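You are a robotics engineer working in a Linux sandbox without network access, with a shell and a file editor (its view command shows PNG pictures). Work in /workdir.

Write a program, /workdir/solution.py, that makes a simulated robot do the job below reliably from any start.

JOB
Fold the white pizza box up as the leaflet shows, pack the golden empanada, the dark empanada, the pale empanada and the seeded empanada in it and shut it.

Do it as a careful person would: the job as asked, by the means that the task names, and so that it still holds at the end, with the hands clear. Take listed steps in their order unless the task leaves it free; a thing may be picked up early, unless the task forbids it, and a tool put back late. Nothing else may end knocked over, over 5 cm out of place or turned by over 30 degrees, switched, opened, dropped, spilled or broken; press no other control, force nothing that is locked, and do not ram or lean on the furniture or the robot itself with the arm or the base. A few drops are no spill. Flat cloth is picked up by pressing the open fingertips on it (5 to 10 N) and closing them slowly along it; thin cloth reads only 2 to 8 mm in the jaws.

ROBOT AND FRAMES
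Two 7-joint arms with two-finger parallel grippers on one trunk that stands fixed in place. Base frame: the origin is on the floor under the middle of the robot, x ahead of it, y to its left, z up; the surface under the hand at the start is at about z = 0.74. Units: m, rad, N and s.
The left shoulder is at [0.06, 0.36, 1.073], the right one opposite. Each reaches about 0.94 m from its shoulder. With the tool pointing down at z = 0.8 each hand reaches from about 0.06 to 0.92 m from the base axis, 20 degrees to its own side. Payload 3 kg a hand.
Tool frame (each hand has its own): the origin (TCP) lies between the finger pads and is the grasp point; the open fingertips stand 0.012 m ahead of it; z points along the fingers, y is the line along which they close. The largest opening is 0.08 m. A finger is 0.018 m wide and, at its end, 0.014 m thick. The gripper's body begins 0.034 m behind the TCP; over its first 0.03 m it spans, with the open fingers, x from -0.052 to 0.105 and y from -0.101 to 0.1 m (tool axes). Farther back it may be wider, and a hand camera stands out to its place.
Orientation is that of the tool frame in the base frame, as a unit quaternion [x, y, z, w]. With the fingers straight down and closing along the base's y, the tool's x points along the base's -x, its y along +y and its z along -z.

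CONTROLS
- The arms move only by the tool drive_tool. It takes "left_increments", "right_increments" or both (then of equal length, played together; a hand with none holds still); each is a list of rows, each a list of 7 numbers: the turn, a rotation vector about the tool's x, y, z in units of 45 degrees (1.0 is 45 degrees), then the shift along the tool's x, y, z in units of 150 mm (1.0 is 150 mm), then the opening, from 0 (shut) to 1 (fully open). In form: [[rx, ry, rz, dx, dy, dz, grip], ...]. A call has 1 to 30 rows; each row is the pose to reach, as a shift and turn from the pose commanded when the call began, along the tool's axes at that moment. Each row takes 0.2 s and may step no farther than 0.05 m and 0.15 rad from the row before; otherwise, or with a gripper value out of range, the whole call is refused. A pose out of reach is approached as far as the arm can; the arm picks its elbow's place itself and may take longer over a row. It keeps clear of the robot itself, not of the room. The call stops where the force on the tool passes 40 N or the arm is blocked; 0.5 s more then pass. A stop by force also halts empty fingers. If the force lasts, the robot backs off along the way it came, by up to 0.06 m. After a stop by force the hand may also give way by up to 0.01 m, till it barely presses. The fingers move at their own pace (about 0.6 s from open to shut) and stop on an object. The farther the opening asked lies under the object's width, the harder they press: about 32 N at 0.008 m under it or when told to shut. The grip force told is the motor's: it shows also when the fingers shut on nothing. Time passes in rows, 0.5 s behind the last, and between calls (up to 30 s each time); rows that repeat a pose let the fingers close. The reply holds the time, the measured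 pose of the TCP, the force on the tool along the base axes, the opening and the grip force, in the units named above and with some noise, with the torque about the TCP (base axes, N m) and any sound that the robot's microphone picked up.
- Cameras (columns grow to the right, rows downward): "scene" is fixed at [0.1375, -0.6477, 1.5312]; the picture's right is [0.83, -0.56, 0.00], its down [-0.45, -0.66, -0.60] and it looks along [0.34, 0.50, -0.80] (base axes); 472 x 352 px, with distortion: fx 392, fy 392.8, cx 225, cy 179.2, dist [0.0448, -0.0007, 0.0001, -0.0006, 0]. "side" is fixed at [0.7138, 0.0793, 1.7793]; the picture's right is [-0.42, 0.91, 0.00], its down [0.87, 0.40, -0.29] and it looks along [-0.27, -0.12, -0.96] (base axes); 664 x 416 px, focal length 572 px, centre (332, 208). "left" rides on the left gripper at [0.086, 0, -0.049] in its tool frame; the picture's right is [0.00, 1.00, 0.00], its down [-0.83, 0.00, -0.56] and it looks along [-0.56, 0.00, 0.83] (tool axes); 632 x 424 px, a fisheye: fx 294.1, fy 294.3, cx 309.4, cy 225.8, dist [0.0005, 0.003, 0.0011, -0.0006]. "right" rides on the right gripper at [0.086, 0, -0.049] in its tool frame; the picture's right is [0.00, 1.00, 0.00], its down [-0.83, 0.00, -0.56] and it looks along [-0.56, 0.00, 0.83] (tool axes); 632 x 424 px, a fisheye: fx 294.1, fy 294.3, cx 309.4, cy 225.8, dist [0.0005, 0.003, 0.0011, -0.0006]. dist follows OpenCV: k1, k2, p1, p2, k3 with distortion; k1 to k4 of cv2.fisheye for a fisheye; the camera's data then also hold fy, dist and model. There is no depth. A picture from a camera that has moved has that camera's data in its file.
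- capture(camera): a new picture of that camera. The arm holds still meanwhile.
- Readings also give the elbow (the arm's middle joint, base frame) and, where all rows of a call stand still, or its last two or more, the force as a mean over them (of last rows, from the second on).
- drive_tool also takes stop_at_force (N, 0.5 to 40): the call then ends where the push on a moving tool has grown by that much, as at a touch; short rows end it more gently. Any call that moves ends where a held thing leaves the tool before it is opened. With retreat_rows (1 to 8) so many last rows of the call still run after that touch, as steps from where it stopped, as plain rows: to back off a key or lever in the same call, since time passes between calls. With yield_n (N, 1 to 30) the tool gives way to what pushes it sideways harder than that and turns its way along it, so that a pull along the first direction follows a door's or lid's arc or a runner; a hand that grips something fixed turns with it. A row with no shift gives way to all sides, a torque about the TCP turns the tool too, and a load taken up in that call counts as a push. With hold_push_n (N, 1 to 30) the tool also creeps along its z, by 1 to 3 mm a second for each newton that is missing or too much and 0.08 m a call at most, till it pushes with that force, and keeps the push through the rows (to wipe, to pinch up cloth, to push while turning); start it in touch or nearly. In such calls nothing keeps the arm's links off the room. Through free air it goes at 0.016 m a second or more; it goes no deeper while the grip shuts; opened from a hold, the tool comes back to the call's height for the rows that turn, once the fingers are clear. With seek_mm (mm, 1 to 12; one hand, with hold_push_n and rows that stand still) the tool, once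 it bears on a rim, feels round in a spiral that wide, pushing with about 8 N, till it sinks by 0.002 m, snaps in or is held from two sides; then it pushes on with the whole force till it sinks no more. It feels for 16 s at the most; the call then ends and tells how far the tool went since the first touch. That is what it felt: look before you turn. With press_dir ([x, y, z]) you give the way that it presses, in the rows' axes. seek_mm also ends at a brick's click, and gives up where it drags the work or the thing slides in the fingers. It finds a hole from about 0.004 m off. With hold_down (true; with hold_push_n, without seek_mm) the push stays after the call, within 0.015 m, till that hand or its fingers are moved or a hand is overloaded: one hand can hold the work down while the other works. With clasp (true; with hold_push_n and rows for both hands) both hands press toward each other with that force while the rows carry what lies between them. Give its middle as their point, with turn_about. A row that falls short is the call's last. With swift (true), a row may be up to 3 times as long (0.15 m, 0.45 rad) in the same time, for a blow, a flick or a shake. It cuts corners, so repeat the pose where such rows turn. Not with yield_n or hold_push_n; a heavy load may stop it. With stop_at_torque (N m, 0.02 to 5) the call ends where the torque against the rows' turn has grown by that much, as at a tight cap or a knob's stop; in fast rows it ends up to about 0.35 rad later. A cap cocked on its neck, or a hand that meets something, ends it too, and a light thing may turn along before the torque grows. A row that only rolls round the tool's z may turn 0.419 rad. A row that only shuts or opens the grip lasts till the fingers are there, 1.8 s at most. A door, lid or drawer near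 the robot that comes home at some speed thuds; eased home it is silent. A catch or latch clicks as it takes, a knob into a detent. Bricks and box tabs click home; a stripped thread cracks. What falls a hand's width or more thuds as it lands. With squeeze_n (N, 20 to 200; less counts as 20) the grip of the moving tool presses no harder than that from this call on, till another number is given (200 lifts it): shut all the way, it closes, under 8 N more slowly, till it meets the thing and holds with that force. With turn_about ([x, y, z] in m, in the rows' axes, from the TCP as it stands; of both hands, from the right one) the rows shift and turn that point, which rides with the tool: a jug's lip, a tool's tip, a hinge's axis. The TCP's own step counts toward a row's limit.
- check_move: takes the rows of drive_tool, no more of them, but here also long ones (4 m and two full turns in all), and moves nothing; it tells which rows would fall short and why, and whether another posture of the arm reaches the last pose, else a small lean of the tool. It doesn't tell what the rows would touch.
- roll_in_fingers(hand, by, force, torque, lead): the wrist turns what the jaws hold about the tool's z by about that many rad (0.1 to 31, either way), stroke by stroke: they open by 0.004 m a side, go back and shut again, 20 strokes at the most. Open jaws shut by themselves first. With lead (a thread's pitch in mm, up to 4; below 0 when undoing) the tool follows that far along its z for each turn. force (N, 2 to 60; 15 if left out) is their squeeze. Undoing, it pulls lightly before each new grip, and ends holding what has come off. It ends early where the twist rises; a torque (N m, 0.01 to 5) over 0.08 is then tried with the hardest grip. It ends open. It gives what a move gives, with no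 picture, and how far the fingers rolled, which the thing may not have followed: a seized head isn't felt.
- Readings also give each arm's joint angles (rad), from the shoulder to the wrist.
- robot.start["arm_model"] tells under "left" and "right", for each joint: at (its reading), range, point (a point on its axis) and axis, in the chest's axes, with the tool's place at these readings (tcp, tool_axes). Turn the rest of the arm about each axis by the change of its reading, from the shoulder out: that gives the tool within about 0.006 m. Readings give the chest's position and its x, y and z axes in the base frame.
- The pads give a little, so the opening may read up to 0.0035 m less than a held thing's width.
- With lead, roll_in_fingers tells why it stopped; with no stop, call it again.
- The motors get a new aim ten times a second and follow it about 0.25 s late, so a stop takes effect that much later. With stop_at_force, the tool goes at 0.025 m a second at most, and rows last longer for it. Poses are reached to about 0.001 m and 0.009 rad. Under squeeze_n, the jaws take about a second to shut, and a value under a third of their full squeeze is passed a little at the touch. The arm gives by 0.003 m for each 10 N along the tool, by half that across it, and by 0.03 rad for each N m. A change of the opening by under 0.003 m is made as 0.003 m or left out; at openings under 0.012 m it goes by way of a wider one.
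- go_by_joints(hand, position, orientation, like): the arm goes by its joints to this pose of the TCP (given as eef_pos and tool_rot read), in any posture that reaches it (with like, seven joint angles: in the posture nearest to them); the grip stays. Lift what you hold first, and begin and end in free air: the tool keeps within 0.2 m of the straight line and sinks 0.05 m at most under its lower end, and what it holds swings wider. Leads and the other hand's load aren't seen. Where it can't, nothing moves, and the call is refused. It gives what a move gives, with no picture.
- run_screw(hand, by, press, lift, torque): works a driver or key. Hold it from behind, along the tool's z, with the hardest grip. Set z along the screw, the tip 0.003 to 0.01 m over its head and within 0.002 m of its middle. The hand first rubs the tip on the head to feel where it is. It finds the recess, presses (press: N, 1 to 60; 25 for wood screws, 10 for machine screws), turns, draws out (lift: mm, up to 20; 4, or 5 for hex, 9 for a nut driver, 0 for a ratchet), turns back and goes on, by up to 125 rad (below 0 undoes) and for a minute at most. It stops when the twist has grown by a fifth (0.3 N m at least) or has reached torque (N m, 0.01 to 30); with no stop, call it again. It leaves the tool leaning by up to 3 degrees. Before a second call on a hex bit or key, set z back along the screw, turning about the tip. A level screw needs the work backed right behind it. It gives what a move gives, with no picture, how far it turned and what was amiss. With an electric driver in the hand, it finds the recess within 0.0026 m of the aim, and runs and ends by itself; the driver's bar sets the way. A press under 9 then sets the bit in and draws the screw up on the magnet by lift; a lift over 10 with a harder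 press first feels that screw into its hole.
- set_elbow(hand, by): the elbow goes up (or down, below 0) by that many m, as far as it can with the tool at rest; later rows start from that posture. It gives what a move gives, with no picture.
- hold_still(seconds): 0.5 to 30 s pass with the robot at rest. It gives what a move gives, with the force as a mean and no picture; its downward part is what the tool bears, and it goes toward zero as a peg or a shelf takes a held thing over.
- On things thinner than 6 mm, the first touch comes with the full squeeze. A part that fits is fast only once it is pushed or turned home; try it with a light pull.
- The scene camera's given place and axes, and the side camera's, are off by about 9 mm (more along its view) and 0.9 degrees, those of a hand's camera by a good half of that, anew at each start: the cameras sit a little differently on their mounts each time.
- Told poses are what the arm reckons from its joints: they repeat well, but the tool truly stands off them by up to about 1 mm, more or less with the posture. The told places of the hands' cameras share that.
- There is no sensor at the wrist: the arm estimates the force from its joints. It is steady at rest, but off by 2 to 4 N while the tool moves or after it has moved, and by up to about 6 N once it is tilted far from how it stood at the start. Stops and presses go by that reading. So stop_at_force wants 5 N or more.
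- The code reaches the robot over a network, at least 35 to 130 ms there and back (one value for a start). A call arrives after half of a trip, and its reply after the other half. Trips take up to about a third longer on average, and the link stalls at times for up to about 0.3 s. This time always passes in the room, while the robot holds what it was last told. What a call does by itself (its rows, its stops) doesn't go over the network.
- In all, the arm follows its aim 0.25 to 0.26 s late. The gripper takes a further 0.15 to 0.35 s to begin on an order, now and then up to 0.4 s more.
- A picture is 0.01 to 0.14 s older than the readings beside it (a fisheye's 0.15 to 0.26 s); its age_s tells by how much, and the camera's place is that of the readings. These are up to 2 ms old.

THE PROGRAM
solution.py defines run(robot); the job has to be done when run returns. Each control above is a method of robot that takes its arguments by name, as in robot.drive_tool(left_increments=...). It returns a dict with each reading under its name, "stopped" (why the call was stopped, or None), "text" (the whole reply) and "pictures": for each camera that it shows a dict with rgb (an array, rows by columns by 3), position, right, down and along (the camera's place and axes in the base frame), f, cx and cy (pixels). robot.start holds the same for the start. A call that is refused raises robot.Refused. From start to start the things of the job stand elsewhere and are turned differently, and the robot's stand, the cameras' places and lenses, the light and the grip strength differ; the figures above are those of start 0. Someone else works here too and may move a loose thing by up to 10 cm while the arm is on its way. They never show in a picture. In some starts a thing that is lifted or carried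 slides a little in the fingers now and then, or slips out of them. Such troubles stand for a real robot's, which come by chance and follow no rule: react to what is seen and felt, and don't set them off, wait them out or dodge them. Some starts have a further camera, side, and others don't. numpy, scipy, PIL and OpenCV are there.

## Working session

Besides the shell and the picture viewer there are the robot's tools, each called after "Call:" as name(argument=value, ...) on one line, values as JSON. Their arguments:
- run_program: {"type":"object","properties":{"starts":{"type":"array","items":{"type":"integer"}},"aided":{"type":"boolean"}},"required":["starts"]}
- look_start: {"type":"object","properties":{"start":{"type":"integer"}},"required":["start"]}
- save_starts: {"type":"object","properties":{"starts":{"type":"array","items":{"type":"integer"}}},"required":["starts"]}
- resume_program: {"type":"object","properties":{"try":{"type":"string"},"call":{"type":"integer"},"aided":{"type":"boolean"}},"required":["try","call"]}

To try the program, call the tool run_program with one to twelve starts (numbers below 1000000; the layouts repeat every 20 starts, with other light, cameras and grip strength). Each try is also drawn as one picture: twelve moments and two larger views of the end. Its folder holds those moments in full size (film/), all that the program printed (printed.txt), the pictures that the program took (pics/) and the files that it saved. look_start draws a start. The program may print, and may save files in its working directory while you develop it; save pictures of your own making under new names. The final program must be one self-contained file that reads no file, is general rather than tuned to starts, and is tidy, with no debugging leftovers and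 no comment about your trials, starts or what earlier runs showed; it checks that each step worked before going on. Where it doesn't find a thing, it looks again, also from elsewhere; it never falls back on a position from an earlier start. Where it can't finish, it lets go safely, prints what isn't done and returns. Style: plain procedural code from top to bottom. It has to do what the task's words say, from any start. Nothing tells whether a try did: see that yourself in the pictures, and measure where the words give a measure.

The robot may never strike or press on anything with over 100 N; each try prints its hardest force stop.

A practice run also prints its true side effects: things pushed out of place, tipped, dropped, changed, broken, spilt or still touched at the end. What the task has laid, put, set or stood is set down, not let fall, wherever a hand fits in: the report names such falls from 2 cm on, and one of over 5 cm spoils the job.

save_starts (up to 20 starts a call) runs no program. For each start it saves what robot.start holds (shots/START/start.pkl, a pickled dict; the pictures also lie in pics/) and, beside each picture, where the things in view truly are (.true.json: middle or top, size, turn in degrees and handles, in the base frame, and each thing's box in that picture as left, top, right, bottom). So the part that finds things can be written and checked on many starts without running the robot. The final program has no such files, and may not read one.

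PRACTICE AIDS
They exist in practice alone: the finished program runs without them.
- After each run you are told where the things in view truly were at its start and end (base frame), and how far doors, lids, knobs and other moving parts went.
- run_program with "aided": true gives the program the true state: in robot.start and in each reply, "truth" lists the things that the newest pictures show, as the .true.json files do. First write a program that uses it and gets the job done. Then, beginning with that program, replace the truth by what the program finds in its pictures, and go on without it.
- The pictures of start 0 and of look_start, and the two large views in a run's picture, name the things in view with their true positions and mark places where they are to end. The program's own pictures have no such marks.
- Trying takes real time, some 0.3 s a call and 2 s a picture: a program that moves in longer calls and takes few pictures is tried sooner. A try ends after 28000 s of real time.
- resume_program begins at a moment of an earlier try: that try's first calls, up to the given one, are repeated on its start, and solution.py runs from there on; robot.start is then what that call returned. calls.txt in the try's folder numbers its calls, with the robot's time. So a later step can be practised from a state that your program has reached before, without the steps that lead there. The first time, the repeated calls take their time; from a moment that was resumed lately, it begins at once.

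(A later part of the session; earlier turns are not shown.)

```bash
cd /workdir; ls; cat build.sh; wc -l src/*
```

```text
__pycache__
build.sh
dv.py
exp.py
feas.py
kin.py
lay.pkl
lib0.py
lib1.py
pics
runs
s1.txt
s2.txt
s3.py
shots
solution.py
src
srch.py
start0
t1.py
t2.py
t3.py
t4.py
t5.py
t6.py
t7.py
t8.py
v
vt.py
#!/bin/bash
# usage: build.sh final | dev [extra files...]   (RESUME=path/state_N.pkl)
cd /workdir/src; cat [a-c]_*.py d_see.py [e-z]_*.py > ../solution.py
if [ "$1" != final ]; then shift; echo "RESUME = '$RESUME'" >> ../solution.py; cat dev_hook.py "$@" >> ../solution.py; fi
cd ..; python3 -m py_compile solution.py; python3 -m pyflakes solution.py 2>/dev/null | grep -v redefinition; wc -l solution.py
   38 src/a_head.py
  174 src/b_move.py
   79 src/c_model.py
  238 src/d_see.py
   97 src/dev_hook.py
   16 src/dev_survey.py
   14 src/dev_truth.py
   24 src/dev_x.py
   85 src/e_plan.py
  134 src/f_look.py
  264 src/g_fold.py
   85 src/h_lid.py
  134 src/i_pack.py
   69 src/z_run.py
 1451 total
```

```bash
cd /workdir; cat src/a_head.py src/b_move.py src/c_model.py
```

```text
"""Fold the pizza box as the leaflet shows, pack the four empanadas and shut the lid.

Lengths are in m and angles in degrees. The box frame lies on the table under the middle of the
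box's floor: Y runs toward the lid, X toward the side wall that is to face the robot.
"""
from contextlib import suppress
from types import SimpleNamespace

import cv2
import numpy as np
from scipy.optimize import least_squares
from scipy.spatial.transform import Rotation

TABLE = 0.74
CARD = 0.003
WALL_TOP = 0.055
SPRING_BACK = 0.565
X, Y, Z = np.eye(3)
HANDS = ('left', 'right')
SHOULDER = {'left': np.array([0.06, 0.36]), 'right': np.array([0.06, -0.36])}
PARK = {'left': np.array([0.40, 0.36, 1.04]), 'right': np.array([0.44, -0.55, 1.04])}
CAMERA = np.array([0.086, 0, -0.049])
TIP = 0.012
FINGER = 0.014
HALF_FINGER = 0.009
OPEN = 0.08
STIFFNESS = 2700
STAND_EDGE = 0.163
LEAFLET_WIDTH = 0.42
LEAFLET_SLOPE = 1.37
BOARD_TOP = 0.014
BOARD = np.array([(x * 0.08, y * 0.13, BOARD_TOP) for x, y in ((1, 1), (-1, 1), (-1, -1), (1, -1))])

S = SimpleNamespace()


class Trouble(Exception):
    """A step did not go as planned."""


# ---------------------------------------------------------------- frames and motion

def turn(axis, degrees):
    return cv2.Rodrigues(np.asarray(axis, float) * np.radians(degrees))[0]


def wrap(degrees):
    return (degrees + 180) % 360 - 180


def heading(vector):
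    return np.degrees(np.arctan2(vector[1], vector[0]))


def posture(yaw=0, pitch=0, roll=0):
    """Fingers down, the camera toward yaw; pitch leans the hand toward its camera, roll toward its y."""
    return turn(Z, yaw) @ np.diag([1.0, -1, -1]) @ turn(Y, -pitch) @ turn(X, roll)


def box_axes():
    return turn(Z, S.box[2])


def to_base(point):
    return np.array([S.box[0], S.box[1], TABLE]) + np.asarray(point, float) @ box_axes().T


def to_box(point):
    return (np.asarray(point, float) - [S.box[0], S.box[1], TABLE]) @ box_axes()


def on_box(point, rotation, contact=(0, 0, TIP), opening=None):
    """The tool pose that brings a point of the tool to a point of the box."""
    rotation = box_axes() @ rotation
    return to_base(point) - rotation @ contact, rotation, opening


def tool(hand):
    return np.array(S.reply[hand + '_eef_pos']), Rotation.from_quat(S.reply[hand + '_tool_rot']).as_matrix()


def tool_point(hand, contact):
    position, rotation = tool(hand)
    return to_box(position + rotation @ contact)


def force(hand):
    return np.array(S.reply[hand + '_ft_force']) @ box_axes()


def wait(seconds):
    S.reply = S.robot.hold_still(seconds=seconds)
    S.clicks += S.reply['text'].count('click')


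def fill_in(paths, step):
    """Rows for each hand that run through its poses (position, rotation, opening) in step with the other."""
    rows = {hand: [S.aim[hand]] for hand in paths}
    for poses in zip(*paths.values()):
        legs = {}
        for hand, pose in zip(paths, poses):
            start = rows[hand][-1]
            end = [old if new is None else new for old, new in zip(start, pose)]
            legs[hand] = start, end, Rotation.from_matrix(start[1].T @ end[1]).as_rotvec()
        count = max(max(np.linalg.norm(end[0] - start[0]) / step, np.linalg.norm(spin) / 0.14)
                    for start, end, spin in legs.values())
        count = max(1, int(np.ceil(count - 1e-6)))
        for hand, (start, end, spin) in legs.items():
            rows[hand] += [(start[0] + (end[0] - start[0]) * share,
                            start[1] @ Rotation.from_rotvec(spin * share).as_matrix(), end[2])
                           for share in np.arange(1, count + 1) / count]
    return {hand: poses[1:] for hand, poses in rows.items()}


def increment(origin, pose):
    spin = Rotation.from_matrix(origin[1].T @ pose[1]).as_rotvec() / np.radians(45)
    shift = (pose[0] - origin[0]) @ origin[1] / 0.15
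    return [float(value) for value in (*spin, *shift, np.clip(pose[2] / OPEN, 0, 1))]


def drive(paths, step=0.04, **options):
    """Move the hands through their poses; None in a pose keeps that part. Returns why it stopped, if it did."""
    rows = fill_in(paths, step)
    for first in range(0, len(next(iter(rows.values()))), 30):
        part = {hand: poses[first:first + 30] for hand, poses in rows.items()}
        S.reply = S.robot.drive_tool(**options, **{
            hand + '_increments': [increment(S.aim[hand], pose) for pose in poses] for hand, poses in part.items()})
        S.clicks += S.reply['text'].count('click')
        for hand, poses in part.items():
            short = S.reply['stopped'] or hand + ' hand out of reach' in S.reply['text']
            S.aim[hand] = (*tool(hand), poses[-1][2]) if short else poses[-1]
        if S.reply['stopped']:
            return S.reply['stopped']
    return None


def move(hand, *poses, step=0.04, **options):
    stopped = drive({hand: poses}, step, **options)
    if stopped:
        raise Trouble(f'the {hand} hand was stopped: {stopped}')


def follow(hand, poses):
    """A move with card lying loose between the pads: where it comes off one, the call ends, and the move goes on."""
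    while poses and (stopped := drive({hand: poses})):
        if 'left the tool' not in stopped:
            raise Trouble(f'the {hand} hand was stopped: {stopped}')
        poses = poses[1 + np.argmin([np.linalg.norm(pose[0] - tool(hand)[0]) for pose in poses]):]


def shifted(hand, offset):
    """The hand's aim, shifted along the box's axes."""
    return S.aim[hand][0] + box_axes() @ offset, None, None


def grip(hand, opening):
    drive({hand: [(None, None, opening)]})


def reach(hand, *poses, step=0.04, **options):
    """A move through free air that has to arrive."""
    goal = fill_in({hand: poses}, 1)[hand][-1]
    for _ in range(3):
        move(hand, *poses, step=step, **options)
        position, rotation = tool(hand)
        if (np.linalg.norm(position - goal[0]) < 0.0025
                and Rotation.from_matrix(rotation.T @ goal[1]).magnitude() < 0.025):
            return
        wait(0.5)
        S.aim[hand], poses = (*tool(hand), goal[2]), (goal,)
    raise Trouble(f'the {hand} hand does not reach its place')


def wrist_angle(hand, position, rotation):
    """The camera's heading, counted on the side of the wrist's dead zone that the wrist can turn through."""
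    side = 1 if hand == 'left' else -1
    radial = heading(position[:2] - SHOULDER[hand])
    return radial + side * ((side * (heading(rotation[:, 0]) - radial) + 42) % 360 - 42)


def rise(hand, height):
    """Straight up, till the fingertips are that high over the table."""
    for _ in range(3):
        position, rotation = tool(hand)
        if np.linalg.norm(S.aim[hand][0] - position) > 0.02:
            S.aim[hand] = position, rotation, S.aim[hand][2]
        top = np.array([*S.aim[hand][0][:2], TABLE + height + TIP])
        if position[2] > top[2] - 0.003 or not drive({hand: [(top, None, None)]}):
            return
    raise Trouble(f'the {hand} hand does not come free')


def fly(hand, pose, height=0.13):
    """Up, across and down to a pose; the wrist turns the way that its range allows."""
    rise(hand, height)
    start, end = S.aim[hand], np.array([*pose[0][:2], max(pose[0][2], TABLE + height + TIP)])
    first, last = wrist_angle(hand, *start[:2]), wrist_angle(hand, end, pose[1])
    lean = Rotation.from_matrix(start[1].T @ turn(Z, first - last) @ pose[1]).as_rotvec()
    path = [(start[0] + (end - start[0]) * share,
             turn(Z, (last - first) * share) @ start[1] @ Rotation.from_rotvec(lean * share).as_matrix(), pose[2])
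            for share in (0.25, 0.5, 0.75, 1, 1)]
    reach(hand, *path, pose)


def park(hand, height=0.13):
    fly(hand, (PARK[hand], posture(180), None), height)


def viewpoint(place, height, yaw=180, pitch=-22):
    """The tool pose that holds the hand's camera that high over a place on the table."""
    rotation = posture(yaw, pitch)
    return np.array([place[0], place[1], TABLE + height]) - rotation @ CAMERA, rotation, OPEN


# ---------------------------------------------------------------- the box's shape

def both_halves(half):
    return half + [(-x, y) for x, y in half[::-1]]


def cut_out():
    """Each panel of the flat blank: what it hangs on, its crease (a point, the way across it), its outline."""
    panels = {
        'floor': (None, (0, 0), (0, 0), both_halves([(0.1015, -0.0916), (0.1015, 0.0916)])),
        'front': ('floor', (0, -0.0916), (0, -1), both_halves([(0.1025, -0.1426), (0.1025, -0.0916)])),
        'top': ('front', (0, -0.1426), (0, -1), both_halves([(0.099, -0.1494), (0.099, -0.1426)])),
        'inner': ('top', (0, -0.1494), (0, -1), both_halves([
            (0.039, -0.1977), (0.039, -0.2003), (0.072, -0.2003), (0.072, -0.1977), (0.0955, -0.1977), (0.0985, -0.1494)])),
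        'back': ('floor', (0, 0.0916), (0, 1), both_halves([(0.101, 0.0916), (0.101, 0.1425)])),
        'lid': ('back', (0, 0.1425), (0, 1), both_halves([(0.097, 0.1425), (0.097, 0.3155)])),
        'flap': ('lid', (0, 0.3155), (0, 1), both_halves([(0.0918, 0.3155), (0.0803, 0.359)]))}
    wall = [(0.1015, -0.088), (0.1523, -0.088), (0.1523, 0.088), (0.1015, 0.088)]
    ear = [(0.1045, 0.088), (0.1503, 0.088), (0.1503, 0.1285), (0.1405, 0.1475), (0.1045, 0.1475)]
    wing = [(0.097, 0.1497), (0.113, 0.156), (0.1255, 0.170), (0.1397, 0.1965), (0.1397, 0.2925), (0.097, 0.3085)]
    for side, s in SIDES.items():
        panels[side + ' wall'] = 'floor', (s * 0.1015, 0), (s, 0), [(s * x, y) for x, y in wall]
        panels[side + ' wing'] = 'lid', (s * 0.097, 0), (s, 0), [(s * x, y) for x, y in wing]
        for end, e in ENDS.items():
            panels[f'{side} {end} ear'] = side + ' wall', (0, e * 0.088), (0, e), [(s * x, e * y) for x, y in ear]
    return {name: SimpleNamespace(parent=parent, crease=np.array([*crease, CARD / 2]), out=np.array([*out, 0.0]),
                                  outline=np.array([(*corner, CARD / 2) for corner in outline]))
            for name, (parent, crease, out, outline) in panels.items()}


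SIDES = {'near': 1, 'far': -1}
ENDS = {'front': -1, 'back': 1}
PANELS = cut_out()
NUMBER = {name: number for number, name in enumerate(PANELS)}


def folded(angles):
    """The turns and the shifts that take the panels from the flat blank to where these crease angles put them."""
    places = {None: (np.eye(3), np.zeros(3))}
    for name, panel in PANELS.items():
        rotation, shift = places[panel.parent]
        bend = turn((panel.out[1], -panel.out[0], 0), angles[name])
        places[name] = rotation @ bend, shift + rotation @ (panel.crease - bend @ panel.crease)
    return [np.array(column[1:]) for column in zip(*places.values())]


def on_panels(places, numbers, points):
    """Where points of the flat blank, each on the panel of that number, lie in the folded box."""
    return np.einsum('nij,nj->ni', places[0][numbers], points) + places[1][numbers]


def sides_of(outline):
    """Start, end and outward direction of each side of an outline, but for the tiny ones."""
    for start, end in zip(outline, np.roll(outline, -1, axis=0)):
        if np.linalg.norm(end - start) > 0.005:
            out = np.cross(end - start, Z) / np.linalg.norm(end - start)
            yield start, end, out * np.sign(out @ (start - outline.mean(0)))


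def edge_pieces():
    """The flat blank's slots, cut edges and creases in short pieces. A crease's piece names two panels."""
    pieces = [(0, 0, np.array([s * x, -0.0841 - e * 0.0026, CARD / 2]), X * 0.007, Y * e)
              for s in (-1, 1) for x in (0.047, 0.065) for e in (-1, 1)]
    for name, panel in PANELS.items():
        hinged = [other for other in PANELS.values() if other.parent == name or other is panel and panel.parent]
        for start, end, out in sides_of(panel.outline):
            along = [other for other in hinged if np.abs((np.array([start, end]) - other.crease) @ other.out).max() < 1e-4]
            if not along or along[0] is panel:
                count = max(1, round(np.linalg.norm(end - start) / 0.018))
                pieces += [(NUMBER[name], NUMBER[panel.parent if along else name], start + (end - start) * (k + 0.5) / count,
                            (end - start) * 0.4 / count, out) for k in range(count)]
    return SimpleNamespace(**dict(zip(('panels', 'beyond', 'middles', 'halves', 'outs'), map(np.array, zip(*pieces)))))


EDGES = edge_pieces()
BOUNDS = np.array([np.resize([(*out, -out @ start) for start, _, out in sides_of(panel.outline)], (10, 4))
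                   for panel in PANELS.values()])
```

```bash
cd /workdir; cat src/e_plan.py src/f_look.py
```

```text
# ---------------------------------------------------------------- where to work

def stage(low, best, high, hands, borne, then=None):
    """Where the arms can do a step (x, y, yaw), how far the hands stick out, and what the table has to bear."""
    return SimpleNamespace(low=np.array(low), best=np.array(best), high=np.array(high), then=then,
                           hands=np.array(hands, float), borne=np.array([(*point, 0) for point in borne]))


STAGES = {
    'near wall': stage((0.40, -0.30, 140), (0.49, -0.20, 152), (0.58, -0.10, 162),
                       [(0.19, 0, 0)], [(0.145, 0), (0.04, 0.12)], 'far wall'),
    'far wall': stage((0.40, -0.30, 140), (0.49, -0.20, 152), (0.58, -0.10, 162),
                      [(-0.19, 0, 0), (-0.275, -0.03, 0.047), (-0.275, 0.03, 0.047)], [(0.08, 0), (0.04, 0.2)]),
    'near ears': stage((0.49, -0.30, 176), (0.52, -0.23, 182), (0.56, -0.12, 190),
                       [(0, -0.24, 0.06)], [(0.1, -0.09), (0.1, 0.09)], 'far ears'),
    'far ears': stage((0.42, -0.29, 170), (0.50, -0.23, 180), (0.54, -0.12, 186),
                      [(-0.21, -0.13, 0.07), (-0.21, 0.13, 0.07), (0, -0.24, 0.06)],
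                      [(0.1, -0.09), (0.1, 0.09)], 'front'),
    'front': stage((0.42, -0.37, 166), (0.49, -0.27, 180), (0.56, -0.15, 190),
                   [(0, -0.28, 0), (-0.03, -0.34, 0.04), (0.03, -0.34, 0.04)],
                   [(0.07, -0.09), (0.07, 0.09), (0, -0.2)]),
    'near wing': stage((0.48, -0.16, 140), (0.54, -0.07, 154), (0.61, 0.02, 164),
                       [(0.175, 0.215, 0), (0.185, 0.215, 0.03)], [(0.135, 0.215)], 'far wing'),
    'far wing': stage((0.48, -0.16, 140), (0.54, -0.07, 154), (0.61, 0.02, 164),
                      [(-0.175, 0.215, 0), (-0.262, 0.185, 0.047), (-0.262, 0.245, 0.047)], [(0.07, 0.215)]),
    'lid': stage((0.44, -0.17, 178), (0.50, -0.08, 184), (0.56, 0.0, 192),
                 [(0, 0.48, 0), (-0.2, 0.26, 0.07), (0, -0.11, 0)],
                 [(0.1, -0.09), (0.1, 0.09), (0.04, 0.35)])}


def in_frame(points, place):
    return (points - [place[0], place[1], 0]) @ turn(Z, place[2])


def cramp(xs, ys, yaw, points, borne):
    """For each x and y of the box: how far its points lack room, and how far the borne ones lack the table."""
    origins = np.stack(np.meshgrid(xs, ys, [0], indexing='ij'), -1)
    points, borne = origins + points @ turn(Z, yaw).T, origins + borne @ turn(Z, yaw).T
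    u, v, z = np.moveaxis(in_frame(points, S.leaflet), -1, 0)
    leaflet = np.maximum((z - u * LEAFLET_SLOPE) / np.hypot(1, LEAFLET_SLOPE), np.abs(v) - LEAFLET_WIDTH / 2)
    u, v, z = np.moveaxis(in_frame(points, S.board), -1, 0)
    board = np.maximum(np.maximum(np.abs(u) - BOARD[0, 0], np.abs(v) - BOARD[0, 1]), z - 0.035)
    stand = np.maximum(points[..., 0] - STAND_EDGE, z - 0.02)
    return sum(weight * np.maximum(wanted - room.min(-1), 0) for weight, wanted, room in (
        (3, 0.016, leaflet), (2, 0.018, board), (1, 0.008, stand), (1, 0.015, borne[..., 0] - S.table_edge)))


def card_points():
    corners = [(NUMBER[name], corner) for name, panel in PANELS.items() for corner in panel.outline]
    return on_panels(folded(S.angles), *map(np.array, zip(*corners, *zip(EDGES.panels[::2], EDGES.middles[::2]))))


def place_for(name):
    """Where the box should lie for a step, and if it can be for the next one; None if it does as well where it is."""
    def lack(step, xs, ys, yaws):
        return np.dstack([cramp(xs, ys, yaw, np.vstack([card, step.hands]), step.borne) for yaw in yaws])

    step, card = STAGES[name], card_points()
    grid = [np.arange(low, high + 1e-6, pace) for low, high, pace in zip(step.low, step.high, (0.005, 0.01, 2))]
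    places, lacks = np.stack(np.meshgrid(*grid, indexing='ij'), -1), lack(step, *grid)
    cost = 300 * lacks + (((places - step.best) / (step.high - step.low)) ** 2).sum(-1)
    best = np.argmin(cost + 30 * lack(STAGES[step.then], *grid) if step.then else cost)
    here, slack = np.array([*S.box[:2], S.box[2] % 360]), np.array([0.006, 0.01, 2.5])
    if (np.all((here > step.low - slack) & (here < step.high + slack))
            and lack(step, *here[:, None]).item() < lacks.flat[best] + 0.014):
        return None
    return places.reshape(-1, 3)[best]


def way_to(goal):
    """Places from here to the goal that keep the card off the other things."""
    points, borne = card_points(), np.array([(0.0, 0, 0)])
    change = np.array([*(goal - S.box)[:2], wrap(goal[2] - S.box[2])])
    count = int(max(np.linalg.norm(change[:2]) / 0.03, abs(change[2]) / 7.5)) + 1
    detours = np.arange(-0.12, 0.121, 0.004)
    way, last = [S.box.copy()], np.zeros(2)
    for k in range(1, count):
        x, y, yaw = S.box + change * k / count
        cost = cramp(x + detours, y + detours, yaw, points, borne) + 0.5 * (detours[:, None] ** 2 + detours ** 2)
        cost += 1.5 * ((detours[:, None] - last[0]) ** 2 + (detours - last[1]) ** 2)
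        last = detours[list(np.unravel_index(cost.argmin(), cost.shape))]
        way.append(np.array([x + last[0], y + last[1], yaw]))
    return np.array(way + [S.box + change])


# ---------------------------------------------------------------- looking

WORK_AREA = (0.3, -0.5), (0.75, 0.15)
LOOK_OVER = {'front': -0.03, 'near wing': 0.16, 'far wing': 0.16, 'flap': 0.24}
FRONT_STANDS = [(front, *curl) for front in range(0, 93, 3)
                for curl in ((0, 0), (10, 10), (25, 25), (40, 45), (55, 60), (70, 80), (96, 63), (78, 101))]
LID_STANDS = [(back, 0) for back in range(0, 93, 2)] + [(back, lid) for back in range(34, 91, 4) for lid in range(2, 93, 3)]
SURVEY = {'right': (((0.44, -0.22), 0.42, 180, -22), ((0.45, -0.22), 0.42, 180, 0), ((0.46, -0.42), 0.33, 180, -22),
                    ((0.48, -0.22), 0.33, 270, -15), ((0.48, -0.18), 0.33, 100, -15), ((0.46, 0.02), 0.33, 180, -22)),
          'left': (((0.50, 0.22), 0.42, 180, -22), ((0.46, -0.10), 0.40, 180, -22),
                   ((0.48, -0.10), 0.33, 80, -15), ((0.44, -0.22), 0.33, 225, -10))}


def ceiling():
    """How high the fingertips have to be to pass over the box."""
    return max(0.12, card_points()[:, 2].max() + 0.075)


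def view_from(hand, place, height, yaw=180, pitch=-22):
    with suppress(Trouble):
        fly(hand, viewpoint(place, height, yaw, pitch), ceiling())
    return snap(hand)


def survey():
    """Find the table's edge, the leaflet, the board and the flat blank, and measure on it how the cameras sit."""
    for _ in range(3):
        views = {}
        for hand, places in SURVEY.items():
            park(other(hand), 0.26)
            views[hand] = [view_from(hand, *place) for place in places]
        park('left', 0.26)
        S.mount = {hand: np.zeros(6) for hand in HANDS}
        cut = EDGES.panels == EDGES.beyond
        _, S.box = max((search(view, EDGES.middles[cut] + Z * CARD / 2, EDGES.outs[cut], *WORK_AREA, range(0, 360, 2))
                        for view in (views['right'][0], views['left'][1])), key=lambda hit: hit[0])
        if fit_box(views['right'] + views['left'], (12, 8, 5, 3, 3), mounts=HANDS) > 0.8:
            break
    else:
        raise Trouble('the flat box is not to be found')
    S.table_edge = find_table_edge(views['right'][0])
    _, S.leaflet = max(map(find_leaflet, (views['right'][1], views['left'][1])), key=lambda hit: hit[0])
    _, S.board = max(map(find_board, views['left'][:2]), key=lambda hit: hit[0])


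def choose_angles(views, names, choices, span):
    """Set these creases to the choice that the pictures bear out best."""
    def merit(choice):
        return sum((support(view, {**S.angles, **dict(zip(names, choice))}, span) - 0.4).sum() for view in views)

    S.angles.update(zip(names, max(choices, key=merit)))


def hanging_on(name):
    """A panel and all that hang on it."""
    return [name] + [panel for child in PANELS if PANELS[child].parent == name for panel in hanging_on(child)] if name else []


def measure(views, loose):
    """Fit the box's place and creases to the pictures; the loose panel may stand anyhow. Returns the share that fits."""
    moving = hanging_on(loose)
    fit_box(views, (12, 8, 5), without=moving)
    if loose == 'back':
        moving = ['back', 'lid']
        choose_angles(views, moving, LID_STANDS, 5)
        choose_angles(views, moving, [(back, lid) for back in S.angles['back'] + np.arange(-4, 4.1)
                                      for lid in S.angles['lid'] + np.arange(-4, 4.1) if back + lid < 183], 2)
    else:
        if loose == 'front':
            choose_angles(views, moving, FRONT_STANDS, 3)
        for name in moving:
            choose_angles(views, [name], np.arange(-30 if 'ear' in name else 0, 115, 1.5)[:, None], 1)
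    return fit_box(views, (4, 3, 2), [name for name in PANELS if name in moving or S.angles[name] and name not in S.fast])


def seek_box(view, loose):
    """Search the whole picture for the box as it is folded now."""
    seen = edges_seen(view, S.angles, hanging_on(loose))
    level = np.abs(seen.halves[:, 2]) < 0.002
    away = np.where(seen.outs[:, 2:] > 0.7, seen.points - to_box(view.position), seen.outs)
    outs = np.cross(seen.halves, Z)
    outs *= np.sign((outs * away).sum(1))[:, None]
    S.box = search(view, seen.points[level], outs[level], *WORK_AREA, S.box[2] + np.arange(-70, 71, 2))[1]


def look(loose=None, hand='right'):
    """Measure from above where the box lies and how its creases stand; if it is not where it should be, seek it."""
    for again in range(6):
        box, angles = S.box.copy(), dict(S.angles)
        over = to_base(Y * (LOOK_OVER.get(loose, 0.06) if hand == 'right' else 0))
        height, yaw = max(0.32 + 0.02 * again, ceiling() + 0.12), 90 + (S.box[2] + 90) % 180
        views = [view_from(hand, over, height, yaw)]
        if loose:
            views.append(view_from(hand, over + turn(Z, yaw) @ (0.14, -0.06, 0), height, yaw, -5))
        if measure(views, loose) > 0.7 - 0.02 * again:
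            return views[0]
        S.box, S.angles = box, angles
        seek_box(view_from(hand, (0.48, -0.15), 0.5) if again % 2 else views[0], loose)
    raise Trouble('the box is not to be found')


def check_box(hand):
    """See from close by that the box has not moved, unless a look from above has just found it there again."""
    box, views = S.box.copy(), [snap(hand)]
    if len(edges_seen(views[0], S.angles).points) < 20:
        views.append(snap(other(hand)))
    before = np.concatenate([support(view, S.angles, 3) for view in views]).mean()
    after = fit_box(views, (8, 5, 3))
    shift, S.box = np.linalg.norm((S.box - box)[:2]), box
    if (before < 0.45 or shift > 0.006 and after > before + 0.1) and np.linalg.norm(box[:2] - S.doubted) > 0.003:
        S.doubted = box[:2]
        raise Trouble('the box has moved')


def attempt(action, loose=None):
    """Try an action, take the hands away and see what has come of it."""
    try:
        action()
    except Trouble as trouble:
        print(trouble)
    let_go()
    look(loose)


def bring_to(stage):
    """Slide the box to where the arms can do that step."""
    for _ in range(9):
        goal = place_for(stage)
        if goal is None:
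            return
        attempt(lambda: slide(way_to(goal)))
    raise Trouble(f'the box does not get to its place for the {stage}')
```

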